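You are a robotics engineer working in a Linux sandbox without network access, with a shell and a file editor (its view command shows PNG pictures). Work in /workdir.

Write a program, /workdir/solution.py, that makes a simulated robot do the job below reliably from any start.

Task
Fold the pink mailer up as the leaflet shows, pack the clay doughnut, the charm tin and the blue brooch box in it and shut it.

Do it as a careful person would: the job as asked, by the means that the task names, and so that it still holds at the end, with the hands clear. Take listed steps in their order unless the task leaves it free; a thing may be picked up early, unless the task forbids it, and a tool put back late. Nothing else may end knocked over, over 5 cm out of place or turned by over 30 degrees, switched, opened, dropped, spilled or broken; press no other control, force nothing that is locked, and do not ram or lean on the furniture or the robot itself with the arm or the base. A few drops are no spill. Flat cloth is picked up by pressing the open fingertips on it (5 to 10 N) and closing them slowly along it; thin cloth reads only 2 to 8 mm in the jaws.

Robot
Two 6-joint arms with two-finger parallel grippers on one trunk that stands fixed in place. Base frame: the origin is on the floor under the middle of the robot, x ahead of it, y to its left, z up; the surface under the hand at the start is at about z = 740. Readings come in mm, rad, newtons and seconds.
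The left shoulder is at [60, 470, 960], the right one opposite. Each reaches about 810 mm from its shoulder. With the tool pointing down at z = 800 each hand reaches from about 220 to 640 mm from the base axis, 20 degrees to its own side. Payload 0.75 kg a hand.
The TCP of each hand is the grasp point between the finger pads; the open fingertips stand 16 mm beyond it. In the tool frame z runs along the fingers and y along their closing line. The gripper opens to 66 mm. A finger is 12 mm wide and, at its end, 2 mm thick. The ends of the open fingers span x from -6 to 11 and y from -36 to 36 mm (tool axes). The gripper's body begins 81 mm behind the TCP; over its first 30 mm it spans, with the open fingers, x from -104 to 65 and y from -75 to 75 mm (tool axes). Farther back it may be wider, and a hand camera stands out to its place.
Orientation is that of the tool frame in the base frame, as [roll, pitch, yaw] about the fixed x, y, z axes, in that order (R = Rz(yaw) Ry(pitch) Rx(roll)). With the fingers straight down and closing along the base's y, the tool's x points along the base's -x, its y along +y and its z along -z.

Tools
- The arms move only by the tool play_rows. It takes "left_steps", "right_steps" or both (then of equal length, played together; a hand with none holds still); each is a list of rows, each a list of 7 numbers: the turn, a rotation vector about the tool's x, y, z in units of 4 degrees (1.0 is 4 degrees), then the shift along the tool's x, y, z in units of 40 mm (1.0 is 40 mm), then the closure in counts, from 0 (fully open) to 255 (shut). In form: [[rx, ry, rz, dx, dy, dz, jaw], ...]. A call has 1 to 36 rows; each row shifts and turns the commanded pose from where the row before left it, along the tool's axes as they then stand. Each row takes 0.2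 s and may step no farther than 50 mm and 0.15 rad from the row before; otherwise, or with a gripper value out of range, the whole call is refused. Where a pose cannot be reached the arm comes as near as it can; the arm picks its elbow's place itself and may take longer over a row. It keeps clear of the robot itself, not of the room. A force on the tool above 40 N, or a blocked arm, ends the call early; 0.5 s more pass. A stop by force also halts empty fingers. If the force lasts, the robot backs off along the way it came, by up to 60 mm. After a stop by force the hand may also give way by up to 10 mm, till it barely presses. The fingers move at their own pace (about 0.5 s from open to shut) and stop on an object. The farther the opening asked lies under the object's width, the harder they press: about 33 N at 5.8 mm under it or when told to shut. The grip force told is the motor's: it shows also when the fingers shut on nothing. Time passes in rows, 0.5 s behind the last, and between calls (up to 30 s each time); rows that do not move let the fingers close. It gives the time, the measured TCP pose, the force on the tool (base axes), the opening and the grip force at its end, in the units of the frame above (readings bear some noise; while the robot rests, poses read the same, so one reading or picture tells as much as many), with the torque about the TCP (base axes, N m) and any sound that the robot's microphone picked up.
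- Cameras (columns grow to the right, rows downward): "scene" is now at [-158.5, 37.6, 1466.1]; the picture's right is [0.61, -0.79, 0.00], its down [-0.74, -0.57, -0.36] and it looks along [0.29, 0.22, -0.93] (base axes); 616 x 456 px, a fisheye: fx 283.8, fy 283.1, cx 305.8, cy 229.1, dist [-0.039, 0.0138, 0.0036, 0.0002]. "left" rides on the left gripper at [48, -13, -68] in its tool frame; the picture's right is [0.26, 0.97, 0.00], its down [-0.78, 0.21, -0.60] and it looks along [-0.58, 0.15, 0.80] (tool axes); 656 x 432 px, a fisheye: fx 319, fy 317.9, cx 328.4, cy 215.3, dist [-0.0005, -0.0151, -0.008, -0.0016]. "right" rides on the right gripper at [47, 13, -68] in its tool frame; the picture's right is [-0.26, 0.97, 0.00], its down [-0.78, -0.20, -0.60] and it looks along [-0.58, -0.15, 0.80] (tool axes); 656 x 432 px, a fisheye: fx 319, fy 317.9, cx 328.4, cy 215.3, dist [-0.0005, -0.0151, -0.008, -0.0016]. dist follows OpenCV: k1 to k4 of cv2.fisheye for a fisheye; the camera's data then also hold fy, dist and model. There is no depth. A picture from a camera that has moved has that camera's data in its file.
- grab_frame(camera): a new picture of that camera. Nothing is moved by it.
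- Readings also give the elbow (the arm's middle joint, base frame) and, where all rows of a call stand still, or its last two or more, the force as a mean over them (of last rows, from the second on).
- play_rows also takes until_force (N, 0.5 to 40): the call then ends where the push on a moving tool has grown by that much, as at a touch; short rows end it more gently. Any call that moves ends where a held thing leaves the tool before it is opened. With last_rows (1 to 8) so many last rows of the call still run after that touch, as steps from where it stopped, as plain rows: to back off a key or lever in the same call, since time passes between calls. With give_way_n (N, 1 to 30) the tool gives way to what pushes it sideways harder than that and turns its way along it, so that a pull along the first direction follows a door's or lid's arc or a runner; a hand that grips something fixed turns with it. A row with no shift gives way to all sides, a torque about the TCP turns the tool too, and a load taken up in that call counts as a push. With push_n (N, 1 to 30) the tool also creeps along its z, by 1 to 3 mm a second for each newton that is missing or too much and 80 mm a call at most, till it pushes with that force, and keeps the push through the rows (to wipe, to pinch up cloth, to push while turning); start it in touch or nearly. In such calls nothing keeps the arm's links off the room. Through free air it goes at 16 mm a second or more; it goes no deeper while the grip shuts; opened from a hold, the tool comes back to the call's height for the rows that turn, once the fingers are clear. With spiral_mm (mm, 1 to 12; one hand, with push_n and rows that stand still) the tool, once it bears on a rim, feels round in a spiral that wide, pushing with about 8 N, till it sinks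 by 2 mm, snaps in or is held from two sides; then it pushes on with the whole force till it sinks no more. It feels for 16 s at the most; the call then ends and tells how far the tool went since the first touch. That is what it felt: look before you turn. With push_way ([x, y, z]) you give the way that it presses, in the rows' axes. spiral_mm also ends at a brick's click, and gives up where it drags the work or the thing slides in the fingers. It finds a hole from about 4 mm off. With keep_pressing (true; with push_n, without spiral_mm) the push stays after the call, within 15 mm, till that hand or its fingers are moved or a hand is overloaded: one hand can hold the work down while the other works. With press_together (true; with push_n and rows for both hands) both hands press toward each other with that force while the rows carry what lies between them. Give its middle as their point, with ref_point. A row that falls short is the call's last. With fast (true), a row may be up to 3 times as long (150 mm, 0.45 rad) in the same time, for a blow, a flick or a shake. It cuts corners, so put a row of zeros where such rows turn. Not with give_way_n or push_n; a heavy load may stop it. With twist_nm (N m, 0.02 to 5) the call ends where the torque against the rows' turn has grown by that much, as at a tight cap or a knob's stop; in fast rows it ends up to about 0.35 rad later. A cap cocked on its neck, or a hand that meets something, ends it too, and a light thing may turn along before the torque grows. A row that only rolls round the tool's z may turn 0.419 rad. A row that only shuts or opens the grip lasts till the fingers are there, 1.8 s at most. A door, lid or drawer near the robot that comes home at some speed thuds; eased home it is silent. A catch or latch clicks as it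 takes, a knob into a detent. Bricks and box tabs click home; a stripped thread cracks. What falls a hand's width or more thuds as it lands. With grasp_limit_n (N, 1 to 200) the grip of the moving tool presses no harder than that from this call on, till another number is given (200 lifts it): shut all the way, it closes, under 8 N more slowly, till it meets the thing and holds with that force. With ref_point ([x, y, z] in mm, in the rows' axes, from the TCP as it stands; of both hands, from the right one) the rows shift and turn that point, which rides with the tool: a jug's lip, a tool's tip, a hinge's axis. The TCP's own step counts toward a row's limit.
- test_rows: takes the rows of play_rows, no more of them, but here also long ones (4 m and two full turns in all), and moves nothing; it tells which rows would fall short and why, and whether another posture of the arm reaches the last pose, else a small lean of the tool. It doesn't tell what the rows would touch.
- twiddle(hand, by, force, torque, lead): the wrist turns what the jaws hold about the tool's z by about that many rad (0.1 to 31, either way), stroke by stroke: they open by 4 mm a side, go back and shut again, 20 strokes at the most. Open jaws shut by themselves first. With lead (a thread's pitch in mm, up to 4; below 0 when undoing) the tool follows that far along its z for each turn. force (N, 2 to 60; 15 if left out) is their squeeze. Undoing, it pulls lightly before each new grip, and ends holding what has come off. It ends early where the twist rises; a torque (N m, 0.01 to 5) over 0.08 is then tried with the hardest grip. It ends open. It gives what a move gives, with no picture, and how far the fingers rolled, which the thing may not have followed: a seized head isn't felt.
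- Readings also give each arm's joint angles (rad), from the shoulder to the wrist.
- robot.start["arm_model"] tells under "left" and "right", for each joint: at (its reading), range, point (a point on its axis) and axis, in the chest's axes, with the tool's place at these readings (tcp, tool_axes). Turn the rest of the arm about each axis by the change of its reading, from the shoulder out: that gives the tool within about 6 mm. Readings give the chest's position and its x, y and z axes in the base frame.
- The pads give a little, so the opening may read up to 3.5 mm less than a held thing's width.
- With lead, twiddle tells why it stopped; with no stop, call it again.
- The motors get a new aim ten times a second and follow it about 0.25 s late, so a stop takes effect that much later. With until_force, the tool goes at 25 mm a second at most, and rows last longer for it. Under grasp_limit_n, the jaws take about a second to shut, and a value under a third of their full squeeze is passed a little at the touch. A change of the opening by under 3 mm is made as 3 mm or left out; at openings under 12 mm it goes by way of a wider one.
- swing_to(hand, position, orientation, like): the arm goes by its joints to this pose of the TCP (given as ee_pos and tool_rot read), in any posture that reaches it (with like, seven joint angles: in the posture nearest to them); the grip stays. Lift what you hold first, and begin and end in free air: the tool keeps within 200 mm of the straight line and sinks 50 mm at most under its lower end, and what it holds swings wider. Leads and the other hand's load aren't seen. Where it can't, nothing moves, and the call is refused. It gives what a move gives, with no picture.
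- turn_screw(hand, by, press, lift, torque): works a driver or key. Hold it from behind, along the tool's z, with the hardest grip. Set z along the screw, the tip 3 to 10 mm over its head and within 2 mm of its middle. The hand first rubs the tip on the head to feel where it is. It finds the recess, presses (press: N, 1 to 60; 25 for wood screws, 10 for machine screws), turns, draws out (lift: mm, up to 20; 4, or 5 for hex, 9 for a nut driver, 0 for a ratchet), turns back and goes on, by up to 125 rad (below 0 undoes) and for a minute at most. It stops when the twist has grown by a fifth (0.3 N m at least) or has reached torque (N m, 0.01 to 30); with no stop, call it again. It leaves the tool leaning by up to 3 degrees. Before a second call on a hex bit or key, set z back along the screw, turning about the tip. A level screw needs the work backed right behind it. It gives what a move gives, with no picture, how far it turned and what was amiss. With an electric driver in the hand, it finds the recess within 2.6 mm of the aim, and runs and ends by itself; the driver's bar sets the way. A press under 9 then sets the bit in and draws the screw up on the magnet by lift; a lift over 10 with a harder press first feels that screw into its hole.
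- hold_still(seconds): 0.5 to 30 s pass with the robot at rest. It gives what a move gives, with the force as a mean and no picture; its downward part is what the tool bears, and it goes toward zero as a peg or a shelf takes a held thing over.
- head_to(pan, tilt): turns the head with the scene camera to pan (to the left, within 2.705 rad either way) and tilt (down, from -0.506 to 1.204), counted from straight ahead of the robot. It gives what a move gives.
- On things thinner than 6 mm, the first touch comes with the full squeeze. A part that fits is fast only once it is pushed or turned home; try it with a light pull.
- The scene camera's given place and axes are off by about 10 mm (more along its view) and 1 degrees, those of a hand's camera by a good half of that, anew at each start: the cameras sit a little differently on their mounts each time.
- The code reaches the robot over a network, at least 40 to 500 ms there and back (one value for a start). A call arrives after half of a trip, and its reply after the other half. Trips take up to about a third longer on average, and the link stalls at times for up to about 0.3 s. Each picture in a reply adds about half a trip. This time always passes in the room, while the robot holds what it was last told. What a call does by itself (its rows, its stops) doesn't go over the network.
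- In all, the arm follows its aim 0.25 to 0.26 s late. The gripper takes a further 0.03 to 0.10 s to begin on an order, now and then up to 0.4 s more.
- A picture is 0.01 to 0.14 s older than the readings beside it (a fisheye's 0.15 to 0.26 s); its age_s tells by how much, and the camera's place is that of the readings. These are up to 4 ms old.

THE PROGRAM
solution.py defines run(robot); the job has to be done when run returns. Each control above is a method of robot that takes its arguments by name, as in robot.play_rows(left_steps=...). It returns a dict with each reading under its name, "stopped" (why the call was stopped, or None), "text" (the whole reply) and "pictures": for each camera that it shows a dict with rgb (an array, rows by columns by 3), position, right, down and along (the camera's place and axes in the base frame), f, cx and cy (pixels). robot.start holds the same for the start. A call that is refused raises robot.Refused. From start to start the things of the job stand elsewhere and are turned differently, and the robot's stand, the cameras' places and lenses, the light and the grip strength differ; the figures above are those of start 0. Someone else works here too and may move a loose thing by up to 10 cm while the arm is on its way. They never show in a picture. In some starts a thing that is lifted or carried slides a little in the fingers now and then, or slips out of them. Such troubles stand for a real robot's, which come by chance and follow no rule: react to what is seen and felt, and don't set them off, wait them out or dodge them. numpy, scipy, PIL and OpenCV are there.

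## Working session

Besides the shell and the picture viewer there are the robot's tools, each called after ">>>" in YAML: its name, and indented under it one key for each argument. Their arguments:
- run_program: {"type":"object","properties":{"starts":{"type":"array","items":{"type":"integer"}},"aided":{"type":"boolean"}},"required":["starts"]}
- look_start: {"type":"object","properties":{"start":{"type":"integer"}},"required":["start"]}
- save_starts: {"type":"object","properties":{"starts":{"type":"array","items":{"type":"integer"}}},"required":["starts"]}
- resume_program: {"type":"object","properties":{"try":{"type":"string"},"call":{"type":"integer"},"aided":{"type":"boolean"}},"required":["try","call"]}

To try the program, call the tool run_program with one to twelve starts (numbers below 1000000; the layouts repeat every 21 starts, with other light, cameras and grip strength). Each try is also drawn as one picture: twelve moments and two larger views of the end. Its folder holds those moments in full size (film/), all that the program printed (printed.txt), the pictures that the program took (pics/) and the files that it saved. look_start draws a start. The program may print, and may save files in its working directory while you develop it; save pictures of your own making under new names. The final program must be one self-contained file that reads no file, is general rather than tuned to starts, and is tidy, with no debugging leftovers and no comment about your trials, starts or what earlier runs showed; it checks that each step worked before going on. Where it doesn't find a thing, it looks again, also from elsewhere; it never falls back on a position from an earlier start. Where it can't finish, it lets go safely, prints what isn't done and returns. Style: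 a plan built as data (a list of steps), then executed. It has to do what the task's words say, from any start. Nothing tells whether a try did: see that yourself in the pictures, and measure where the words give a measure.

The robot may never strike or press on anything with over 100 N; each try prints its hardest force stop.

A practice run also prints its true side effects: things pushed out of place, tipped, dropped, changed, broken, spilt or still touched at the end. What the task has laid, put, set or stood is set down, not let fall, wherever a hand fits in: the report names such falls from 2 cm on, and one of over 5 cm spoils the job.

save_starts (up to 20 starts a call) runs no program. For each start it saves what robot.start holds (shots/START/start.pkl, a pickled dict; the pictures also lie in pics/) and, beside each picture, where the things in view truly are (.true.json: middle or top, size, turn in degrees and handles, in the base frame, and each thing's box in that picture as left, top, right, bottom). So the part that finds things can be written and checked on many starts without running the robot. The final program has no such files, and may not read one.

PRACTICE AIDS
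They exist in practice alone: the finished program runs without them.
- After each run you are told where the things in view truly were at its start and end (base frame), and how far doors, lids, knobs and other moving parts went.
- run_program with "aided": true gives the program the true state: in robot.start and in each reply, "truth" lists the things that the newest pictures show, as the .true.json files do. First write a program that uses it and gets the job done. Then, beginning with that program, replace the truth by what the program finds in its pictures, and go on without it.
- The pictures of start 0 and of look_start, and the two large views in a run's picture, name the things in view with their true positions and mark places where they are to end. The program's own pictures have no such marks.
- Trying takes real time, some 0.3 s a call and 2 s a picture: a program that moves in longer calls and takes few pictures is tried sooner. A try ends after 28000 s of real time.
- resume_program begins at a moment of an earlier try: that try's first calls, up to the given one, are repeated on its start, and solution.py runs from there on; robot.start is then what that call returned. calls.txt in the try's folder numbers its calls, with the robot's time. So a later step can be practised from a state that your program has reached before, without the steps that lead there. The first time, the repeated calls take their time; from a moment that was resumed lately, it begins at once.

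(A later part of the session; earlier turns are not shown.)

```bash
cd /workdir && cat src/e_job.py src/f_prepare.py src/h_plan.py
```

```text
# ---------------------------------------------------------------- hands and eyes at work

CAMERAS = "left", "right", "scene"
LOCKED, FLAT, LOOSE, UNSEEN = 1.0, 1.5, 5.0, 12.0       # degrees by which a crease may differ from what is thought


def attitude(hand, lean=0.0, toward=0.0, roll=0.0, pitch=0.0):
    """Tool axes, given for the left hand and mirrored for the right one.

    With no lean and roll the fingers point down and close along y, the camera on the robot's side.
    They are rolled about the vertical, leant so that they point toward that bearing, then pitched about y.
    """
    s = SIDE[hand]
    tilt = turn(np.radians(lean) * np.array([sin(s * toward), -cos(s * toward), 0]))
    return turn(Y * np.radians(pitch)) @ tilt @ turn(Z * np.radians(s * roll)) @ np.diag([-1.0, 1, -1])


class Hand:
    """One hand. Places and forces are in the mailer's frame, given for the left hand and mirrored for the right."""

    def __init__(self, job, name):
        self.job, self.rig, self.name, self.arm = job, job.rig, name, job.rig.arms[name]
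        self.flip = np.array([1, SIDE[name], 1])
        self.holding = None     # the part of the mailer by which it holds that still

    @property
    def other(self):
        return self.job.hands[OTHER[self.name]]

    def crease(self, name):
        return name if name in CREASES else f"{self.name} {name}"

    def at(self, point, axes, opening=None, force=(0, 0, 0), finger=0):
        """An aim for the middle of the fingertips, or for the outer (1) or inner (-1) one."""
        offset = pose(-finger * SIDE[self.name] * Y * (opening or 0) / 2)
        tip = self.job.place @ pose(self.flip * point, attitude(self.name, *axes)) @ offset
        return Aim(tip, opening, self.job.place[:3, :3] @ (self.flip * force))

    def over_table(self, point, axes, opening=OPEN):
        return Aim(pose(self.flip * point + TABLE * Z, attitude(self.name, *axes)), opening)

    def here(self, opening=None, force=(0, 0, 0), up=0.0, back=0.0):
        return Aim(pose(up * Z) @ self.arm.aim.tip @ pose(-back * Z), opening, force)

    def outer_finger(self):
        return self.flip * carry(inverse(self.job.place) @ self.arm.tip, SIDE[self.name] * Y * self.arm.opening / 2)

    def fly(self, *aims):
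        self.rig.move({self.name: list(aims)}, 200, curved=True)

    def go(self, *aims, speed=150):
        self.rig.move({self.name: list(aims)}, speed)

    def work(self, *aims, speed=40, **options):
        self.rig.move({self.name: list(aims)}, speed, False, **options)

    def settle(self, tolerance=2.0):
        self.rig.settle(self.name, tolerance=tolerance)

    def look(self):
        self.job.look(self.name)

    def expect(self, names, *outcomes):
        self.job.expect([self.crease(name) for name in names], outcomes)

    def fold(self, name):
        return self.job.fold(self.crease(name))

    def bend_wrist(self, bow):
        if self.arm.bow != bow:
            aim = self.at((-5, 200, 140), (45, -80, -90))
            self.fly(aim)
            self.rig.swing(self.name, aim.tip, bow)

    def withdraw(self):
        """Let go of whatever is touched, back out along the fingers and rise."""
        gripping = self.arm.opening > self.arm.aim.opening + 1.5
        opening = min(self.arm.opening + 16, OPEN) if gripping else self.arm.aim.opening
        self.work(self.here(), *[self.here(opening)] * 3, grasp_limit_n=200)
        self.holding = None
        if self.arm.tip[2, 3] < TABLE + 220 and abs(self.outer_finger()[1]) < 260:
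            self.work(self.here(back=70, up=8), speed=80)

    def shut_gently(self):
        for _ in range(5):
            before = self.arm.opening
            self.work(*[self.here(0)] * 4, grasp_limit_n=6)
            if before - self.arm.opening < 1:
                return

    def park(self):
        aim = self.over_table((260, 400, 260), (0, 0, -40))
        if self.arm.bow < 0 or np.linalg.norm((aim.tip - self.arm.tip)[:3, 3]) > 30:
            self.rig.swing(self.name, aim.tip, 1)

    def stand_by(self):
        self.bend_wrist(1)
        self.fly(self.at((-30, 215, 140), (20, -90, -70), OPEN))


class Job:
    """What is known of the mailer and the things, kept up to date by looking."""

    def __init__(self, robot):
        self.rig = Rig(robot)
        self.hands = {name: Hand(self, name) for name in SIDE}
        self.place, self.survey = None, None
        self.folds, self.spreads = dict.fromkeys(CREASES, 0.0), dict.fromkeys(CREASES, FLAT)
        self.outcomes = {}      # for creases not seen since they were worked: what may have come of it
        self.scene_nudge, self.scene_spread = np.zeros(6), (14, 22)
        self.things, self.packed = {}, {}

    @property
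    def mailer(self):
        return Mailer(self.place, self.folds)

    def view(self, camera):
        picture = self.rig.picture(camera)
        if camera == "scene":
            return View(picture, picture.told @ nudge(self.scene_nudge), self.scene_spread)
        arm = self.rig.arms[camera]
        fingers = [carry(arm.tip, edge_points(block) - TIP) for block in hand_parts(arm.opening)[4:]]
        return View(picture, arm.eye, (0.8, 5), fingers)

    def expect(self, names, outcomes):
        """Note what some creases' angles should be now, and what else they may be."""
        outcomes = [dict(zip(names, np.atleast_1d(outcome))) for outcome in outcomes]
        self.folds.update(outcomes[0])
        self.spreads.update(dict.fromkeys(names, UNSEEN))
        self.outcomes[names[0]] = outcomes[1:]

    def lock(self, folds):
        for name, angle in folds.items():
            self.folds[name], self.spreads[name] = angle, LOCKED
            self.outcomes.pop(name, None)

    def fit(self, views, place, widening=1):
        spread = np.r_[widening * np.array([5, 5, 2.5]), list(self.spreads.values())]
        best = Fit(views, Mailer(place, self.folds), spread)
        for outcomes in self.outcomes.values():
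            start = best.mailer if best.sound else Mailer(place, self.folds)
            for outcome in outcomes:
                other = Fit(views, Mailer(start.place, {**start.folds, **outcome}), spread)
                if other.score > best.score + 8:
                    best = other
        return best

    def look(self, *cameras, anywhere=False):
        """Find the mailer anew, with more cameras and a search of the table if need be."""
        views = {camera: self.view(camera) for camera in cameras}
        fit = self.fit(views.values(), self.place)
        if not fit.sound:
            views.update({camera: self.view(camera) for camera in CAMERAS if camera not in views})
            scene, turns = views["scene"], heading(self.place) + np.arange(-48, 49, 4)
            places = self.place, search_mailer(scene.picture, scene.eye, self.folds, turns)
            fits = [self.fit(views.values(), place, 2) for place in places if place is not None]
            fit = max(fits, key=lambda one: one.score)
        if not fit.sound:
            raise Trouble("the mailer does not look as it should")
        moved = np.linalg.norm((fit.mailer.place - self.place)[:2, 3])
        self.place, self.folds = fit.mailer.place, fit.mailer.folds
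        for name, doubt in zip(CREASES, fit.doubt[3:]):
            if self.spreads[name] == UNSEEN and doubt < UNSEEN / 2:
                self.spreads[name] = LOOSE
                self.outcomes.pop(name, None)
        if moved > 35 and not anywhere:
            raise Trouble("the mailer has been moved")

    def fold(self, name):
        """A crease's angle as it has been seen."""
        if name in self.outcomes:
            self.look(*CAMERAS)
        return self.folds[name]

    def park(self):
        for hand in self.hands.values():
            hand.park()

    def recover(self):
        """Bring both hands clear, the one that holds the mailer last."""
        for hand in sorted(self.hands.values(), key=lambda hand: hand.holding is not None):
            if self.place is not None:
                hand.withdraw()
            hand.go(hand.here(up=max(TABLE + 150 - hand.arm.tip[2, 3], 0)))
        self.park()

    def review(self):
        """Look at the mailer afresh from all sides."""
        view = self.view("scene")
        place = search_mailer(view.picture, view.eye, self.folds, heading(self.place) + np.arange(-48, 49, 4))
        y = (self.place if place is None else place)[1, 3]
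        self.rig.move({name: hand.over_table((330, np.clip(y * SIDE[name] + 210, 60, 420), 190), (15, -90, -70))
                       for name, hand in self.hands.items()}, 200, curved=True)
        self.look(*CAMERAS, anywhere=True)


def require(condition, complaint):
    if not condition:
        raise Trouble(complaint)


# ---------------------------------------------------------------- steps: getting ready

SURVEY_POSES = (((20, 70, 190), (0, 0, -60)), ((0, 80, 110), (25, -100, -150)),
                ((60, 60, 110), (25, -130, -20)), ((30, 90, 90), (30, -10, -90)))
NEAR_LEFT = on_table(335, 45, 0)        # where the left arm is strong enough to raise the back wall and the lid
WORKPLACE = on_table(374, -6, -2)       # where both hands reach all round the mailer


def find_blank(job):
    job.park()
    for pan, tilt in ((0, 0.85), (0.5, 1.0), (-0.5, 1.0)):
        job.rig.turn_head(pan, tilt)
        picture = job.rig.picture("scene")
        place = search_mailer(picture, picture.told, {}, range(-180, 180, 3))
        if pan:
            job.rig.turn_head(0, 0.85)
        if place is not None:
            return place
    raise Trouble("the flat mailer is not in sight")


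def calibrate(job):
    """Learn from the flat blank, whose shape is known, where the fingers and the cameras really are."""
    job.place = find_blank(job)
    survey = Survey(job.rig.arms, job.place)
    for name, hand in job.hands.items():
        x, y = np.clip(job.place[0, 3], 300, 400), np.clip(job.place[1, 3] * SIDE[name], -130, 330)
        seen = 0
        for offset, axes in SURVEY_POSES:
            hand.fly(hand.over_table(np.add((x, y, 0), offset), axes))
            job.rig.rest()
            seen += survey.add(name, job.rig.picture(name))
            survey.solve()
        hand.park()
        require(seen >= 3, f"the {name} camera does not find the flat mailer")
    survey.add_fingers()
    require(survey.solve() < 1, "the sightings of the flat mailer do not agree")
    job.place = survey.places[-1]
    aim_scene_camera(job)
    job.survey = survey


def aim_scene_camera(job):
    fit = Fit([job.view("scene")], job.mailer, np.full(3 + len(CREASES), 0.3))
    require(fit.sound, "the head camera does not find the flat mailer")
    job.scene_nudge, job.scene_spread = job.scene_nudge + fit.eye_nudges[0], (2, 2.5)


def slide_path(start, goal):
    """Places of the blank on its way, on which it goes sideways sooner than forward."""
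    shift, turning = (goal - start)[:2, 3], heading(inverse(start) @ goal)
    return [on_table(*(start[:2, 3] + shift * (t ** 2 if shift[0] > 0 else t, t)), heading(start) + t * turning)
            for t in np.linspace(0, 1, 9)]


def swept(start, goal):
    return np.concatenate([carry(place, RIM_POINT[::4])[:, :2] for place in slide_path(start, goal)])


def distance(points, place):
    return np.linalg.norm(np.reshape(points, (-1, 2)) - place[:2], axis=1).min(initial=np.inf)


def easiest(name, points):
    """The most upright attitude in which a hand has leeway at all these points of the room."""
    def rating(axes):
        room = min(leeway(name, pose(point, attitude(name, *axes))) for point in points)
        return min(room, 25) - 0.3 * axes[0] - 0.01 * abs(axes[2] + 60)

    leans = [(0, 0)] + [(lean, toward) for lean in (8, 16, 24, 32, 40) for toward in (-130, -95, -60, -25)]
    return max(((lean, toward, roll) for lean, toward in leans for roll in range(-210, 91, 15)), key=rating)


def drag(job, goal):
    """Drag the mailer under the tips of both hands, which press on its flat side flaps."""
    rig, path = job.rig, slide_path(job.place, goal)
    spots = {"left": (15, 120, 0), "right": (15, -150, 0)}
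    axes = {name: easiest(name, [carry(place, spot) for place in path[::4]]) for name, spot in spots.items()}

    def over(name, place, height, force=(0, 0, 0)):
        outward = 0.8 * max(height - 18, 0) * SIDE[name]
        point = carry(place, spots[name]) + (0, outward, height + 3 * sin(axes[name][0]))
        return Aim(pose(point, attitude(name, *axes[name])), 0, force)

    def pull(name, a, b):
        return 2.5 * unit(carry(b, spots[name]) - carry(a, spots[name])) - 6 * Z

    rig.move({name: over(name, path[0], 130) for name in SIDE}, 200, curved=True)
    rig.move({name: over(name, path[0], 18) for name in SIDE})
    job.look(*CAMERAS)
    rig.move({name: [over(name, path[0], 4), over(name, path[0], 4, -6 * Z)] for name in SIDE}, 30, False)
    rig.move({name: [over(name, b, 4, pull(name, a, b)) for a, b in zip(path, path[1:])] for name in SIDE}, 50, False)
    rig.move({name: [over(name, goal, 4), over(name, goal, 60)] for name in SIDE}, 50)
    job.place = goal


def slide(job, goal, tolerance=8):
    """Bring the mailer to within that many mm of a place, while its side flaps still lie flat."""
    for _ in range(5):
        off = inverse(goal) @ job.place
        if max(np.linalg.norm(off[:2, 3]), 4 * abs(heading(off))) < tolerance:
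            return
        for hand in job.hands.values():
            let_go(hand)
            hand.bend_wrist(1)
        drag(job, goal)
        job.rig.move({name: hand.at((-20, 225, 150), (10, -90, -90), OPEN) for name, hand in job.hands.items()},
                     200, curved=True)
        job.look(*CAMERAS, anywhere=True)
    raise Trouble("the mailer does not slide to where the hands reach it")


def resurvey(job, aims):
    """Sight the flat blank from these aims, which also refines the calibration."""
    job.rig.move(aims, 200, curved=True)
    job.rig.rest()
    seen = [job.survey.add(name, job.rig.picture(name)) for name in aims]
    if job.survey.solve() > 1 or not all(seen):
        job.survey.forget_last_place()
        raise Trouble("the flat mailer is not where it was")
    job.place = job.survey.places[-1]


def refine_calibration(job):
    left = job.hands["left"]
    slide(job, NEAR_LEFT, 20)
    job.survey.places.append(job.place)
    for point, axes in (((0, 150, 150), (10, -90, -90)), ((-22, 150, 70), (45, -95, 0))):
        resurvey(job, {name: hand.at(point, axes, OPEN) for name, hand in job.hands.items()})
    left.bend_wrist(-1)
    resurvey(job, {"left": left.at((30, 130, 80), (45, -100, -80))})
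    for hand in job.hands.values():
        hand.stand_by()
    aim_scene_camera(job)


# ---------------------------------------------------------------- steps: the three things

GRIP_HEIGHT = 7.0
WITHIN_REACH = (200, -600), (720, 600)
SIDINGS = (420, 400), (325, 400), (500, 450), (410, 500), (315, 500), (565, 395), (555, 490), (480, 535)
WORK_ZONE = 335         # the hands come close to the table within this far of the robot's middle line


def around(place, reach):
    return place[:2, 3] - reach, place[:2, 3] + reach


def leaning(degrees, lean):
    """Tool axes that point toward that bearing, with the camera ahead and the jaws level."""
    return turn(Z * np.radians(degrees)) @ attitude("left", lean, 0, 180)


def locate(job, thing):
    """Find a thing on the table with the head camera, or else with the hands' cameras."""
    def search(camera):
        view = job.view(camera)
        return thing.search(view.picture, view.eye, WITHIN_REACH, 4.0)

    job.park()
    found = search("scene")
    for name, y in (("right", 300), ("left", 380), ("right", 60), ("left", 140)):
        if not found:
            job.hands[name].fly(job.hands[name].over_table((400, y, 270), (0, 0, -10)))
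            found = search(name)
            job.park()
    require(found, f"the {thing.name} is not in sight")
    job.things[thing.name] = found[0]


def look_closely(hand, thing):
    """Find a thing again under the hand, and tell how far it lies from where it was thought to be."""
    job, view = hand.job, hand.job.view(hand.name)
    before = job.things.pop(thing.name)
    found = thing.search(view.picture, view.eye, around(before, 150), 3.0)
    found = found and thing.search(view.picture, view.eye, around(found[0], 90), 1.5)
    require(found, f"the {thing.name} is not where it was")
    job.things[thing.name] = found[0]
    change = inverse(before) @ found[0]
    return np.linalg.norm(change[:2, 3]) + 30 * abs(sin(heading(change)))


def ease(job, thing, name, tip):
    """How well a hand at a thing keeps clear of its limits, the other things, the leaflet and the wall."""
    others = [other[:2, 3] for other_name, other in job.things.items() if other_name != thing.name]
    points = carry(tip, OPEN_HAND - TIP)
    room = min(distance(others, point) for point in points[points[:, 2] < TABLE + 30]) - 32
    beyond = max((points[:, 0] - 0.3 * (points[:, 2] - TABLE)).max() - 570, points[:, 1].max() - 580, 0)
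    return min(leeway(name, tip), 20) + 2 * min(room, 5) - 0.3 * beyond - 0.5 * abs(joints(name, tip)[5])


def choose_grip(job, thing, leans):
    """The hand, the pose of its fingertips, the lean and the width with which a thing is best taken."""
    place = job.things[thing.name]

    def rating(grip):
        name, tip, lean, width = grip
        return ease(job, thing, name, tip) - 0.2 * abs(lean - 5) - 0.6 * width + 0.03 * SIDE[name] * (place[1, 3] - 80)

    grips = [(name, pose(carry(place, GRIP_HEIGHT * Z), leaning(heading(place) + degrees, lean)), lean, width)
             for name in SIDE for degrees, width in thing.grips() for lean in leans]
    return max((grip for grip in grips if leeway(*grip[:2]) > 8), key=rating, default=None)


def pick_up(job, thing, leans):
    """Take a thing and lift it; gives the hand and its lean."""
    for _ in range(4):
        grip = choose_grip(job, thing, leans)
        require(grip, f"the {thing.name} is out of reach")
        name, tip, lean, width = grip
        hand, thought = job.hands[name], job.things[thing.name]
        hand.other.park()
        hand.fly(Aim(pose(30 * Z) @ tip @ pose(-70 * Z), OPEN))
        if look_closely(hand, thing) < 20:
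            break
    for back in (38, 0):
        place = job.things[thing.name]
        turning = (heading(inverse(thought) @ place) + 90) % 180 - 90
        aimed = pose(carry(place, GRIP_HEIGHT * Z), turn(Z * np.radians(turning)) @ tip[:3, :3])
        hand.go(Aim(aimed @ pose(-back * Z)), speed=80)
        require(not back or look_closely(hand, thing) < 7, f"the {thing.name} has been moved")
    require(hand.arm.miss[2] < 6, f"the fingers do not get down beside the {thing.name}")
    hand.settle()
    hand.shut_gently()
    require(abs(hand.arm.opening - width) < 6, f"the {thing.name} is not between the fingers")
    del job.things[thing.name]
    carry_through(hand, thing, hand.here(up=25, back=25))
    return hand, lean


def carry_through(hand, thing, *aims, curved=False):
    hand.rig.move({hand.name: list(aims)}, 120, curved=curved)
    require(hand.arm.opening > thing.width - 9, f"the {thing.name} has slipped out of the fingers")


def set_down(hand, thing, tip):
    carry_through(hand, thing, Aim(pose(10 * Z) @ tip))
    hand.settle()
    hand.work(Aim(tip), Aim(tip, force=-2 * Z), speed=30)
    require(hand.arm.opening > thing.width - 9, f"the {thing.name} has slipped out of the fingers")
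    hand.work(*[Aim(tip, hand.arm.opening + 9)] * 3, grasp_limit_n=200)


def set_aside(job, thing, keep_off):
    """Move a thing to a free spot beside the workplace, clear of these points."""
    hand, lean = pick_up(job, thing, range(-40, 41, 10))
    others = [place[:2, 3] for place in job.things.values()]
    spots = [hand.flip * (x, y, TABLE + GRIP_HEIGHT) for x, y in SIDINGS]
    spot = max(spots, key=lambda spot: min(distance(others, spot) - 35, distance(keep_off, spot), 60))
    tip = max((pose(spot, leaning(degrees, lean)) for degrees in range(0, 360, 10)),
              key=lambda tip: ease(job, thing, hand.name, tip) - abs(joints(hand.name, tip)[5] - hand.arm.motors[5]))
    carry_through(hand, thing, Aim(pose(45 * Z) @ tip))
    set_down(hand, thing, tip)
    job.things[thing.name] = on_table(*spot[:2], 0)
    hand.go(hand.here(back=30), hand.here(OPEN, back=70, up=30), speed=100)
    look_closely(hand, thing)
    hand.park()


def clear_workplace(job):
    path = swept(job.place, NEAR_LEFT)
    for _ in range(2 * len(THINGS)):
        for thing in THINGS:
            locate(job, thing)
        in_the_way = [thing for thing in THINGS for spot in [job.things[thing.name][:2, 3]]
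                      if abs(spot[1]) < WORK_ZONE or distance(path, spot) < 45]
        if not in_the_way:
            return
        set_aside(job, min(in_the_way, key=lambda thing: job.things[thing.name][:2, 3].sum()), path)
    raise Trouble("the workplace does not get clear")


def pack(job, thing, spot, lean):
    """Set a thing on the mailer's floor. The hand comes leaning from the front, under the lid's flaps."""
    if thing.name in job.packed:
        return
    if thing.name not in job.things:
        locate(job, thing)
    if choose_grip(job, thing, [lean]) is None:
        set_aside(job, thing, carry(job.place, RIMS["floor"][0] * 1.5)[:, :2])
    hand, _ = pick_up(job, thing, [lean])

    def over(x, y, z, leant):
        return Aim(job.place @ pose((x, y, z), leaning(0, leant)))

    carry_through(hand, thing, over(-45, SIDE[hand.name] * 190, 80, 28), curved=True)
    job.look(hand.name, "scene")
    x, y = spot
    carry_through(hand, thing, over(-30, SIDE[hand.name] * 150, 84, 28), over(-15, y, 84, 28), over(x, y, 42, 28))
    tip = over(x, y, CARD + GRIP_HEIGHT, lean).tip
    set_down(hand, thing, tip)
    job.packed[thing.name] = spot
    hand.go(over(x, y, 30, lean), over(x, y, 42, 28), over(-15, y, 80, 28), speed=80)
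    view = job.view(hand.name)
    for packed in THINGS[:len(job.packed)]:
        packed.search(view.picture, view.eye, around(job.place, 150), 2.0)
    hand.go(over(-45, SIDE[hand.name] * 190, 100, 28))


# ---------------------------------------------------------------- the plan

PLAN = [
    ("find the mailer and calibrate on it", calibrate),
    ("clear a place to fold it", clear_workplace),
    ("slide it there", slide, NEAR_LEFT, 12),
    ("refine the calibration", refine_calibration),
    ("raise the back wall", raise_wall, "back", 92),
    ("raise the front wall", raise_wall, "front", 88),
    ("crease the front wall", set_wall, "front"),
    ("crease the back wall", set_wall, "back"),
    ("fold the right back ear in", fold_ear, "right", "back", 72),
    ("fold the right front ear in", fold_ear, "right", "front", 72),
    ("fold the left back ear in", fold_ear, "left", "back", 72),
    ("fold the left front ear in", fold_ear, "left", "front", 72),
    ("raise the left side wall", raise_side, "left"),
    ("roll the left side wall over and lock it", lock_side, "left"),
    ("square the right back ear", fold_ear, "right", "back", 87),
    ("square the right front ear", fold_ear, "right", "front", 87),
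    ("raise the right side wall", raise_side, "right"),
    ("roll the right side wall over and lock it", lock_side, "right"),
    ("turn the lid's right wing", turn_wing, "right"),
    ("crease the lid's right wing", set_wing, "right"),
    ("turn the lid's left wing", turn_wing, "left"),
    ("crease the lid's left wing", set_wing, "left"),
    ("fold the tuck flap", turn_tuck),
    ("pack the clay doughnut", pack, DOUGHNUT, (28, 0), 28),
    ("pack the charm tin", pack, TIN, (-19, -30), 5),
    ("pack the blue brooch box", pack, BROOCH_BOX, (-20, 31), 5),
    ("shut the lid", shut_lid),
]
ATTEMPTS = 4


def carry_out(job, action, *arguments):
    """Do one step. After trouble, get clear, look again and try anew; gives the last trouble if it stays undone."""
    for attempt in range(ATTEMPTS):
        try:
            if attempt:
                job.recover()
                if job.survey:
                    job.review()
            return action(job, *arguments)
        except (Trouble, job.rig.robot.Refused) as trouble:
            complaint = trouble
    return complaint


def run(robot):
    job = Job(robot)
    for index, (_, *step) in enumerate(PLAN):
        complaint = carry_out(job, *step)
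        if complaint:
            print(f"Stopped, because {complaint}. Not done: " + "; ".join(words for words, *_ in PLAN[index:]) + ".")
            carry_out(job, Job.recover)
            return
    print("The mailer is folded, packed and shut.")
```

```bash
cd /workdir && cat src/d_rig.py src/c_watch.py src/b_model.py
```

```text
# ---------------------------------------------------------------- moving the soft arms

STIFFNESS = np.array([48.0, 265, 227, 78, 37, 10.4])            # N m per rad
SAG = np.array([0, 3.6, 1.5, 5, 6, 0]) / 1000                   # rad that a joint sinks per N m of weight
FRICTION = np.array([2.8, 5, 5, 3, 4, 3]) / 1000                # rad by which an unloaded joint trails
FRICTION_GROWTH = np.array([0, 0.28, 0.15, 0, 0, 0])            # per N m of weight
MOST_ROWS = 36
CALIBRATION_SPREAD = np.array([10, 10, 10, 40, 40, 50, 5, 5, 2, 9, 8, 11, 10, 10, 10.0])


class Aim:
    """Where the fingertips are to be: their pose, the opening, and the force that they exert."""

    def __init__(self, tip, opening=None, force=(0, 0, 0)):
        self.tip, self.opening, self.force = tip, opening, np.asarray(force, float)


class Arm:
    """One arm: its calibration, and the commands that make up for its friction and softness."""

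    def __init__(self, hand, start):
        self.hand, self.bow = hand, 1
        self.calibration = np.zeros(15)     # joint offsets, shift of the base, nudge of the camera
        self.trail = np.zeros(6)            # the way that each joint last moved, from -1 to 1
        self.habits = np.c_[np.zeros(6), FRICTION]      # each joint's offset and friction, learnt on the way
        self.doubt = np.array([np.diag([0.008, 0.15 * f]) ** 2 for f in FRICTION])
        self.read(start)
        self.told_mount = inverse(self.reading) @ Picture(start["pictures"][hand]).told
        self.aim = Aim(self.tip, OPEN)
        self.command = self.reading

    def read(self, reply):
        axes = Rotation.from_euler("xyz", reply[self.hand + "_tool_rot"]).as_matrix()
        self.reading = pose(reply[self.hand + "_ee_pos"], axes)
        self.motors = joints(self.hand, self.reading, self.bow)
        self.opening = reply[self.hand + "_grip_width"]
        self.force = np.array(reply[self.hand + "_wrist_force"])

    def tool(self, motors, calibration):
        return pose(calibration[6:9]) @ forward(self.hand, motors + calibration[:6] / 1000)

    def mount(self, calibration):
        return pose(calibration[9:12]) @ self.told_mount @ nudge(np.r_[0, 0, 0, calibration[12:]])

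    @property
    def tip(self):
        return self.tool(self.motors, self.calibration) @ pose(TIP)

    @property
    def eye(self):
        return self.tool(self.motors, self.calibration) @ self.mount(self.calibration)

    @property
    def miss(self):
        return self.tip[:3, 3] - self.aim.tip[:3, 3]

    def motors_for(self, tip):
        tcp = pose(-self.calibration[6:9]) @ tip @ pose(-TIP)
        return joints(self.hand, tcp, self.bow) - self.calibration[:6] / 1000

    def leg(self, a, b):
        """The straight way from aim a to aim b, rolling the way that the wrist allows: its length and turn too."""
        za, zb = a.tip[:3, 2], b.tip[:3, 2]
        swing = unit(np.cross(za, zb)) * np.arccos(np.clip(za @ zb, -1, 1))
        roll = turn_of((turn(swing) @ a.tip[:3, :3]).T @ b.tip[:3, :3])[2]
        wrist = (self.motors_for(b.tip) - self.motors_for(a.tip))[5]
        roll += 2 * np.pi * np.round((wrist - roll) / (2 * np.pi))
        shift = b.tip[:3, 3] - a.tip[:3, 3]

        def part(t):
            tip = pose(a.tip[:3, 3] + t * shift, turn(t * swing) @ a.tip[:3, :3] @ turn(Z * t * roll))
            return Aim(tip, b.opening, a.force + t * (b.force - a.force))

        return part, np.linalg.norm(shift), np.hypot(np.linalg.norm(swing), roll)

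    def curve(self, a, b):
        """Like leg, but with every joint turning evenly."""
        first, last = self.motors_for(a.tip), self.motors_for(b.tip)

        def part(t):
            return Aim(self.tool(first + t * (last - first), self.calibration) @ pose(TIP), b.opening)

        tips = [part(t).tip for t in np.linspace(0, 1, 9)]
        steps = [inverse(one) @ other for one, other in zip(tips, tips[1:])]
        return (part, 8 * max(np.linalg.norm(step[:3, 3]) for step in steps),
                max(8 * max(np.linalg.norm(turn_of(step)) for step in steps), np.abs(last - first).max() / 2))

    def row(self, aim, motors_before):
        """The row that takes the fingertips to the aim, and the motors' angles there."""
        motors = self.motors_for(aim.tip)
        self.trail = np.clip(self.trail + (motors - motors_before) / 0.0015, -1, 1)
        tcp, points, axes = chain(self.hand, motors)
        torque = np.cross(axes, carry(tcp, TIP) - points) @ aim.force / 1000
        load, terms = self.lag_terms(motors)
        wanted = forward(self.hand, motors - SAG * load + (terms * self.habits).sum(1) + torque / STIFFNESS)
        step = inverse(self.command) @ wanted
        rotation, shift = turn_of(step), step[:3, 3]
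        rotation = rotation * min(1, 0.148 / (np.linalg.norm(rotation) + 1e-9))
        shift = shift * min(1, 49 / (np.linalg.norm(shift) + 1e-9))
        self.command, self.aim = self.command @ pose(shift, turn(rotation)), aim
        jaw = int(round(255 * np.clip(1 - aim.opening / OPEN, 0, 1)))
        return [*map(float, np.degrees(rotation) / 4), *map(float, shift / 40), jaw], motors

    def lag_terms(self, motors):
        """The arm's weight on each joint, and the factors of its offset and its friction."""
        tcp, points, axes = chain(self.hand, motors)
        links = ((7.8, points[1:3].mean(0), 2), (7.4, points[2:4].mean(0), 3), (7.4, points[3] + 85 * tcp[:3, 2], 6))
        load = -sum(weight * np.cross(axes, middle - points)[:, 2] * (np.arange(6) < borne_by)
                    for weight, middle, borne_by in links) / 1000
        return load, np.c_[np.ones(6), self.trail * (1 + FRICTION_GROWTH * np.abs(load))]

    def learn(self):
        """One step of a Kalman filter for each joint, after a move that ended in free air."""
        motors = self.motors_for(self.aim.tip)
        _, terms = self.lag_terms(motors)
        self.doubt[:, 0, 0] += 0.0009 ** 2
        spread = np.einsum("jab,jb->ja", self.doubt, terms)
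        noise = np.where(np.abs(self.trail) > 0.99, 0.0028, 0.02)
        gain = spread / ((spread * terms).sum(1) + noise ** 2)[:, None]
        self.habits += gain * np.clip(motors - self.motors, -0.02, 0.02)[:, None]
        self.doubt -= gain[:, :, None] * spread[:, None]


class Rig:
    """Both arms and the cameras."""

    def __init__(self, robot):
        self.robot = robot
        self.arms = {hand: Arm(hand, robot.start) for hand in SIDE}
        self.heard = ""

    def take(self, reply):
        for arm in self.arms.values():
            arm.read(reply)
        self.heard += str(reply.get("heard") or "")
        if reply["stopped"]:
            for arm in self.arms.values():
                arm.command = arm.reading
            if "left the tool" not in reply["stopped"]:
                for arm in self.arms.values():
                    arm.aim = Aim(arm.tip, arm.aim.opening)
                raise Trouble("a move was stopped: " + reply["stopped"])
        return reply

    def send(self, hand, tcp):
        """Command a pose outright. Rows only add to the commanded pose, which a stop leaves unknown."""
        arm = self.arms[hand]
        like = np.insert(joints(hand, tcp, arm.bow) * np.where([1, 0, 0, 1, 0, 1], -SIDE[hand], 1), 2, 0)
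        for _ in range(3):
            reply = self.robot.swing_to(hand=hand, position=tcp[:3, 3].tolist(), like=like.tolist(),
                                        orientation=Rotation.from_matrix(tcp[:3, :3]).as_euler("xyz").tolist())
            if not self.take(reply)["stopped"]:
                arm.command = tcp
                return

    def swing(self, hand, tip, bow):
        arm = self.arms[hand]
        arm.bow = bow
        self.send(hand, forward(hand, arm.motors_for(tip)))
        arm.aim, arm.trail = Aim(arm.tip, arm.aim.opening), np.zeros(6)

    def move(self, ways, speed=150.0, free=True, curved=False, **options):
        """Take each hand through its aims, in step with the other, at speed mm per second."""
        ways = {hand: [self.arms[hand].aim] + (way if isinstance(way, list) else [way]) for hand, way in ways.items()}
        aims = {hand: [] for hand in ways}
        last = max(map(len, ways.values())) - 1
        for index in range(1, last + 1):
            legs = {}
            for hand, way in ways.items():
                a, b = way[min(index, len(way)) - 1], way[min(index, len(way) - 1)]
                b.opening = a.opening if b.opening is None else b.opening
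                legs[hand] = (Arm.curve if curved else Arm.leg)(self.arms[hand], a, b)
            count = max(int(np.ceil(max(1, length / (0.2 * speed), angle / 0.125))) for _, length, angle in legs.values())
            stages = list(np.arange(1, count + 1) / count)
            if index == last and max(length for _, length, _ in legs.values()) > 5 * count:
                stages.insert(-1, 1 - 0.25 / count)
            for hand, (part, _, _) in legs.items():
                aims[hand] += [part(t) for t in stages]
        self.play(aims, **options)
        if free:
            for hand in aims:
                self.arms[hand].learn()

    def play(self, aims, **options):
        """Play one row for each aim. Card that shifts in the jaws stops a call, which is then taken up again."""
        while any(aims.values()):
            passed = {hand: [(arm.command, arm.aim)] for hand, arm in self.arms.items()}
            steps = {hand + "_steps": [] for hand in aims}
            for hand, way in aims.items():
                arm = self.arms[hand]
                motors = arm.motors if len(way) == 1 else arm.motors_for(arm.aim.tip)
                for aim in way[:MOST_ROWS]:
                    row, motors = arm.row(aim, motors)
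                    steps[hand + "_steps"].append(row)
                    passed[hand].append((arm.command, aim))
            reply = self.take(self.robot.play_rows(**steps, **options))
            if "out of reach" in reply["text"]:
                for hand in aims:
                    self.swing(hand, pose(5 * Z) @ self.arms[hand].tip, self.arms[hand].bow)
                raise Trouble("a pose was out of reach")
            stop = re.search(r"row (\d+)", reply["stopped"] or "")
            done = int(stop[1]) if stop else MOST_ROWS
            for hand, states in passed.items() if reply["stopped"] else ():
                command, self.arms[hand].aim = states[:done + 1][-1]
                self.send(hand, command)
            aims = {hand: way[done:] for hand, way in aims.items()}

    def settle(self, *hands, tolerance=1.2, tries=4):
        """Correct hands in free air until they are where they were sent."""
        for _ in range(tries):
            off = [hand for hand in hands if np.linalg.norm(self.arms[hand].miss) > tolerance]
            if not off:
                return
            self.move({hand: self.arms[hand].aim for hand in off})

    def picture(self, camera):
        return Picture(self.robot.grab_frame(camera=camera)["pictures"][camera])

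    def turn_head(self, pan, tilt):
        self.take(self.robot.head_to(pan=float(pan), tilt=tilt))

    def rest(self, seconds=0.5):
        self.take(self.robot.hold_still(seconds=seconds))


# ---------------------------------------------------------------- calibration on the flat blank

class Survey:
    """Finds the arms' joint offsets and the cameras' mounts from sightings of the flat blank."""

    def __init__(self, arms, place):
        self.arms = arms
        self.places = [place]
        self.sightings, self.finger_pictures, self.fingers = [], {}, {}
        self.solve()

    def add(self, hand, picture):
        arm = self.arms[hand]
        sighting = sight_blank(picture, inverse(self.places[-1]) @ arm.eye, (50, 35, 22, 14, 8, 5, 3))
        if sighting is None:
            return False
        eye, covariance = sighting
        weight = np.linalg.cholesky(np.linalg.inv(covariance + np.diag([0.09] * 3 + [2.5] * 3))).T
        self.sightings.append((hand, arm.motors, len(self.places) - 1, inverse(eye), weight))
        if arm.opening > OPEN - 3:
            self.finger_pictures[hand] = picture, arm.opening
        return True

    def forget_last_place(self):
        self.sightings = [sighting for sighting in self.sightings if sighting[2] < len(self.places) - 1]
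        self.solve()

    def add_fingers(self):
        for reach in (12, 4):
            for hand, (picture, opening) in self.finger_pictures.items():
                arm = self.arms[hand]
                self.fingers[hand] = picture, *find_finger_edges(picture, arm.mount(arm.calibration), opening, reach)
            self.solve()

    def solve(self):
        def unpack(v):
            return dict(zip(SIDE, v[:30].reshape(2, 15))), [on_table(*place) for place in v[30:].reshape(-1, 3)]

        def misses(v):
            calibrations, places = unpack(v)
            parts = [c / CALIBRATION_SPREAD for c in calibrations.values()] + [(v - guess)[30:] / 100]
            for hand, motors, index, seen, weight in self.sightings:
                arm, c = self.arms[hand], calibrations[hand]
                parts.append(weight @ nudge_of(seen @ inverse(places[index]) @ arm.tool(motors, c) @ arm.mount(c)))
            for hand, (picture, points, pixels, across) in self.fingers.items():
                mount = self.arms[hand].mount(calibrations[hand])
                parts.append(((picture.project(mount, points) - pixels) * across).sum(1) / 2)
            return np.concatenate(parts)

        guess = np.concatenate([arm.calibration for arm in self.arms.values()]
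                               + [[*place[:2, 3], heading(place)] for place in self.places])
        fit = least_squares(misses, guess, loss="soft_l1", f_scale=3, x_scale="jac", max_nfev=15)
        calibrations, self.places = unpack(fit.x)
        for hand, arm in self.arms.items():
            motors = arm.motors_for(arm.aim.tip)
            arm.calibration = calibrations[hand]
            arm.aim.tip = arm.tool(motors, arm.calibration) @ pose(TIP)
        return np.sqrt(np.mean(fit.fun ** 2))


# ---------------------------------------------------------------- fitting the folded mailer to pictures

def moved_by(name):
    return [name] + moved_by(PANELS[name][0]) if name in CREASES else []


def panel_map():
    """For each mm of the flat blank the index of its panel, or -1."""
    places = np.stack(np.meshgrid(np.arange(-299.5, 300), np.arange(-299.5, 300), indexing="ij"), -1)
    return np.max([np.where(within(panel[3], places), n, -1) for n, panel in enumerate(PANELS.values())], axis=0)


PANEL_MAP = panel_map()
MOVES = np.array([[crease in moved_by(name) for crease in CREASES] for name in PANELS])
RIM_PANEL = np.concatenate([np.full(len(RIMS[name][0]), n) for n, name in enumerate(PANELS)])
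RIM_POINT, RIM_NORMAL, RIM_CUT = (np.concatenate(part) for part in zip(*RIMS.values()))
CREASE_POINT = np.array([(*PANELS[name][1], CARD / 2, 1) for name in CREASES])
CREASE_AXIS = np.array([PANELS[name][2] for name in CREASES])


class Mailer:
    """The mailer's place on the table and its crease angles in degrees."""

    def __init__(self, place, folds):
        self.place, self.folds = place, {name: folds.get(name, 0.0) for name in CREASES}
        self.frames = place @ np.array(list(panel_frames(folds).values()))

    def changed(self, change):
        """Shifted by two mm, turned and folded on by the degrees that follow."""
        return Mailer(on_table(*(self.place[:2, 3] + change[:2]), heading(self.place) + change[2]),
                      {name: self.folds[name] + more for name, more in zip(CREASES, change[3:])})

    def flattened(self, point):
        """A point of the room as it lies to each panel."""
        return np.einsum("pi,pij->pj", point - self.frames[:, :3, 3], self.frames[:, :3, :3])

    def depth(self, origin, rays):
        """How far each ray goes before it meets card."""
        starts, ways = self.flattened(origin)[:, None], rays @ self.frames[:, :3, :3]
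        nearest = np.full(len(rays), np.inf)
        for face in (0, CARD):
            length = (face - starts[..., 2]) / (ways[..., 2] + 1e-9)
            cell = np.clip(starts[..., :2] + length[..., None] * ways[..., :2] + 300, 0, 599).astype(int)
            hit = (length > 0) & (PANEL_MAP[cell[..., 0], cell[..., 1]] == np.arange(len(PANELS))[:, None])
            nearest = np.minimum(nearest, np.where(hit, length, np.inf).min(0))
        return nearest

    def leverage(self, points, panels, ways):
        """How far points of these panels move along these ways for each unit of change."""
        pivots = np.einsum("cij,cj->ci", self.frames[1:, :3], CREASE_POINT)
        axes = np.einsum("cij,cj->ci", self.frames[1:, :3, :3], CREASE_AXIS)
        folding = (np.cross(points, ways) @ axes.T - ways @ np.cross(axes, pivots).T) * MOVES[panels]
        turning = np.cross(points - self.place[:3, 3], ways)[:, 2]
        return np.c_[ways[:, :2], np.radians(turning), np.radians(folding)]


class View:
    """A picture, the pose of its camera with its spread in mm and mrad, and how pink each pixel is."""

    def __init__(self, picture, eye, spread, hidden_by=()):
        self.picture, self.eye, self.spread = picture, eye, np.repeat(spread, 3)
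        light, pink = picture.rgb.max(-1), pinkness(picture.rgb)
        clear = (light > 0.27 * np.percentile(light, 90)).astype(np.uint8)
        for points in hidden_by:
            hull = cv2.convexHull(picture.project(eye, points).round().astype(np.int32))
            cv2.fillConvexPoly(clear, hull, 0)
            cv2.polylines(clear, [hull], True, 0, 7)
        neutral = np.median(np.r_[pink[(clear > 0) & (pink < 0.1)], 0])
        self.layers = np.dstack([np.clip((pink - neutral - 0.03) / 0.11, 0, 1), clear, rose(picture.rgb)])
        self.layers = self.layers.astype(np.float32)

    def edges(self, mailer, eye, spread):
        """For the rim points that should show: leverage and reach in pixels, whether an edge is found, its offset."""
        picture, origin = self.picture, eye[:3, 3]
        facing = np.sign(mailer.flattened(origin)[RIM_PANEL, 2] - CARD / 2)[:, None]
        axes = mailer.frames[RIM_PANEL, :3, :3]
        outward, up = np.einsum("nij,nj->ni", axes, RIM_NORMAL), axes[:, :, 2] * facing * CARD / 2
        middles = np.einsum("nij,nj->ni", axes, RIM_POINT - Z * CARD / 2) + mailer.frames[RIM_PANEL, :3, 3]
        tangents = unit(np.cross(up, outward))
        sideways = unit(np.cross(middles - origin, tangents)) * CARD / 2
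        points = middles + np.where(RIM_CUT[:, None], up, sideways)
        pixels, across = picture.across(eye, points, tangents, sideways)
        n = np.flatnonzero(((pixels > 0) & (pixels < picture.rgb.shape[1::-1])).all(1))
        n = n[mailer.depth(origin, unit(points[n] - origin)) > np.linalg.norm(points[n] - origin, axis=1) - 5]
        points, pixels, across, up = points[n], pixels[n], across[n], up[n]
        ways = ((picture.project(eye, points[:, None] + np.eye(3) / 10) - pixels[:, None]) * across[:, None]).sum(2) * 10
        leverage = np.c_[mailer.leverage(points, RIM_PANEL[n], ways), -ways @ eye[:3, :3],
                         np.cross(ways, points - origin) @ eye[:3, :3] / 1000]
        reach = np.clip(np.linalg.norm(leverage * spread, axis=1), 1.2, 45)
        step = np.maximum(reach / 5, 0.8)
        inside, near, beyond = (np.isfinite(mailer.depth(origin, picture.rays(eye, pixels + across * d[:, None])))
                                for d in (-2.5 * step, step + 1, 2.5 * step + 1))
        fluted = RIM_CUT[n] & (-2 * (up * ways).sum(1) > 2.5 * step + 0.5)
        steps = np.arange(-15, 16)
        lines = pixels[:, None] + (across * step[:, None])[:, None] * steps[:, None]
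        pink, clear, tint = np.moveaxis(sample(self.layers, lines), -1, 0)
        shows = inside & (fluted | ~(near | beyond)) & (clear[:, 12:18].min(1) > 0.5)
        fall = np.maximum(pink[:, :-4] - pink[:, 4:], 0) * (np.minimum(clear[:, :-4], clear[:, 4:]) > 0.5)
        best = (fall ** 2 * np.exp(-0.25 * (steps[2:-2] * (step / reach)[:, None]) ** 2)).argmax(1)
        weight = np.maximum(tint[:, 1:-3] - tint[:, 3:-1], 0) ** 2 * (np.abs(steps[2:-2] + 13 - best[:, None]) <= 2)
        offset = step * (weight * steps[2:-2]).sum(1) / (weight.sum(1) + 1e-9)
        found = (fall[np.arange(len(n)), best] > 0.4) & (np.abs(offset) < 2.5 * reach) & (weight.sum(1) > 4)
        self.last = pixels[shows], found[shows]
        return leverage[shows], reach[shows], found[shows], offset[shows]


class Fit:
    """The mailer that best matches some views, from a guess and the spread of its place and creases."""

    def __init__(self, views, guess, spread):
        size = len(spread)
        spread = np.concatenate([spread] + [view.spread for view in views])
        change = np.zeros(len(spread))
        for narrowing in (1, 1, 0.7, 0.5, 0.35, 0.25, 0.17, 0.12, 0.08, 0.05):
            mailer, parts, expected = guess.changed(change), [], 0
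            for k, view in enumerate(views):
                own = np.r_[:size, size + 6 * k:size + 6 * k + 6]
                eye = view.eye @ nudge(change[own[size:]])
                leverage, reach, found, offset = view.edges(mailer, eye, narrowing * spread[own])
                rows = np.zeros((len(found), len(spread)))
                rows[:, own] = leverage
                noise = np.hypot(0.5, 0.35 * np.linalg.norm(leverage[:, size:size + 3], axis=1))
                parts.append((rows[found], offset[found], np.maximum(noise, reach / 4)[found]))
                expected += len(found)
            rows, offset, noise = (np.concatenate(part) for part in zip(*parts))
            wanted, weight = offset + rows @ change, np.ones(len(offset))
            for _ in range(6):
                weighted = rows.T * (weight / (3 * noise) ** 2)
                covariance = np.linalg.inv(weighted @ rows + np.diag(spread ** -2.0))
                change = covariance @ weighted @ wanted
                weight = 1 / (1 + ((rows @ change - wanted) / (1.5 * noise)) ** 2)
        self.mailer, self.doubt = guess.changed(change), np.sqrt(np.diag(covariance))[:size]
        self.eye_nudges = change[size:].reshape(-1, 6)
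        self.score = weight.sum() - 0.62 * expected
        self.sound = self.score > 8 and self.doubt[:2].max() < 3
        self.support = weight.sum(), expected


# ---------------------------------------------------------------- the mailer's die-cut
# Mailer frame: origin under the middle of the floor, x toward the lid, y to the left.

CARD = 3.0
FRONT, SIDEWALL, HEIGHT, LID, TUCK = 56.5, 88.3, 53.0, 109.7, 219.1
EAR_CREASE, WING_CREASE = 85.0, 77.0


def mirrored(half):
    return half + [(x, -y) for x, y in reversed(half)]


def die_cut():
    """Each panel's parent, a point on and the axis of its crease, and its flat outline."""
    panels = {
        "floor": (None, None, None, mirrored([(-FRONT, SIDEWALL), (FRONT, SIDEWALL)])),
        "front": ("floor", (-FRONT, 0), Y,
                  mirrored([(-99.5, 5), (-109.5, 12.2), (-109.5, EAR_CREASE), (-FRONT, EAR_CREASE)])),
        "back": ("floor", (FRONT, 0), -Y, mirrored([(FRONT, EAR_CREASE), (LID, EAR_CREASE)])),
        "lid": ("back", (LID, 0), -Y, mirrored([(LID, WING_CREASE), (TUCK, WING_CREASE)])),
        "tuck": ("lid", (TUCK, 0), -Y,
                 mirrored([(TUCK, 72.7), (247, 72.5), (254.2, 70.2), (260.1, 65.6), (264, 60), (266.6, 52.9)])),
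    }
    ear = [(60.5, EAR_CREASE), (60.5, 134), (64, 137.7), (92.2, 137.7), (106.2, 112.2), (107.8, EAR_CREASE)]
    wing = [(113, WING_CREASE), (114.9, 87.3), (123.2, 98.3), (137.6, 109.7), (159.3, 121.2), (198.1, 121.1),
            (213.4, WING_CREASE)]
    for hand, s in SIDE.items():
        for name, parent, crease, outline in (
                ("front ear", "front", EAR_CREASE, [(-x, y) for x, y in reversed(ear)]),
                ("back ear", "back", EAR_CREASE, ear),
                ("wing", "lid", WING_CREASE, wing),
                ("outer", "floor", SIDEWALL, [(-58, SIDEWALL), (-58, 141.2), (58, 141.2), (58, SIDEWALL)]),
                ("top", hand + " outer", 141.2, [(-54.5, 141.2), (-54, 148.2), (54, 148.2), (54.5, 141.2)]),
                ("inner", hand + " top", 148.2, [(-54, 148.2), (-51, 199.9), (51, 199.9), (54, 148.2)])):
            panels[hand + " " + name] = (parent, (0, s * crease), s * X, [(x, s * y) for x, y in outline][::s])
    return {name: (*rest, np.array(outline, float)) for name, (*rest, outline) in panels.items()}


PANELS = die_cut()
CREASES = [name for name in PANELS if name != "floor"]


def panel_frames(folds):
    """What carries each panel from the flat blank to its place, for crease angles in degrees."""
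    frames = {"floor": np.eye(4)}
    for name in CREASES:
        parent, point, axis, _ = PANELS[name]
        pivot, axes = np.array([*point, CARD / 2]), turn(axis * np.radians(folds.get(name, 0.0)))
        frames[name] = frames[parent] @ pose(pivot - axes @ pivot, axes)
    return frames


def within(outline, points):
    a, b = outline, np.roll(outline, -1, 0)
    x, y = points[..., 0, None], points[..., 1, None]
    crossing = a[:, 0] + (y - a[:, 1]) * (b[:, 0] - a[:, 0]) / (b[:, 1] - a[:, 1] + 1e-9)
    return (((a[:, 1] > y) != (b[:, 1] > y)) & (x < crossing)).sum(-1) % 2 == 1


def rim_points(name, spacing=2.5):
    """Points along a panel's outline, their outward normals, and whether the card is cut there."""
    outline = PANELS[name][3]
    points, normals = [], []
    for a, b in zip(outline, np.roll(outline, -1, 0)):
        along = unit(b - a)
        for t in np.arange(3, np.linalg.norm(b - a) - 2.9, spacing):
            points.append(a + t * along)
            normals.append((-along[1], along[0]))
    points, normals = np.array(points), np.array(normals)
    cut = ~np.any([within(other[3], points + normals) for other in PANELS.values()], axis=0)
    keep = ~((np.abs(points[:, 1]) > 199) & (np.abs(np.abs(points[:, 0]) - 30) < 13))
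    flat = np.zeros((keep.sum(), 1))
    return np.hstack([points[keep], flat + CARD]), np.hstack([normals[keep], flat]), cut[keep]


RIMS = {name: rim_points(name) for name in PANELS}


def blank_rim():
    """The points of the flat blank's outline that have bare table beside them."""
    points, normals, _ = (np.concatenate(part) for part in zip(*RIMS.values()))
    free = ~np.any([within(panel[3], (points + 7 * normals)[:, :2]) for panel in PANELS.values()], axis=0)
    free &= (points[:, 0] > -90) | (np.abs(points[:, 1]) > 14)
    return points[free], normals[free]
```

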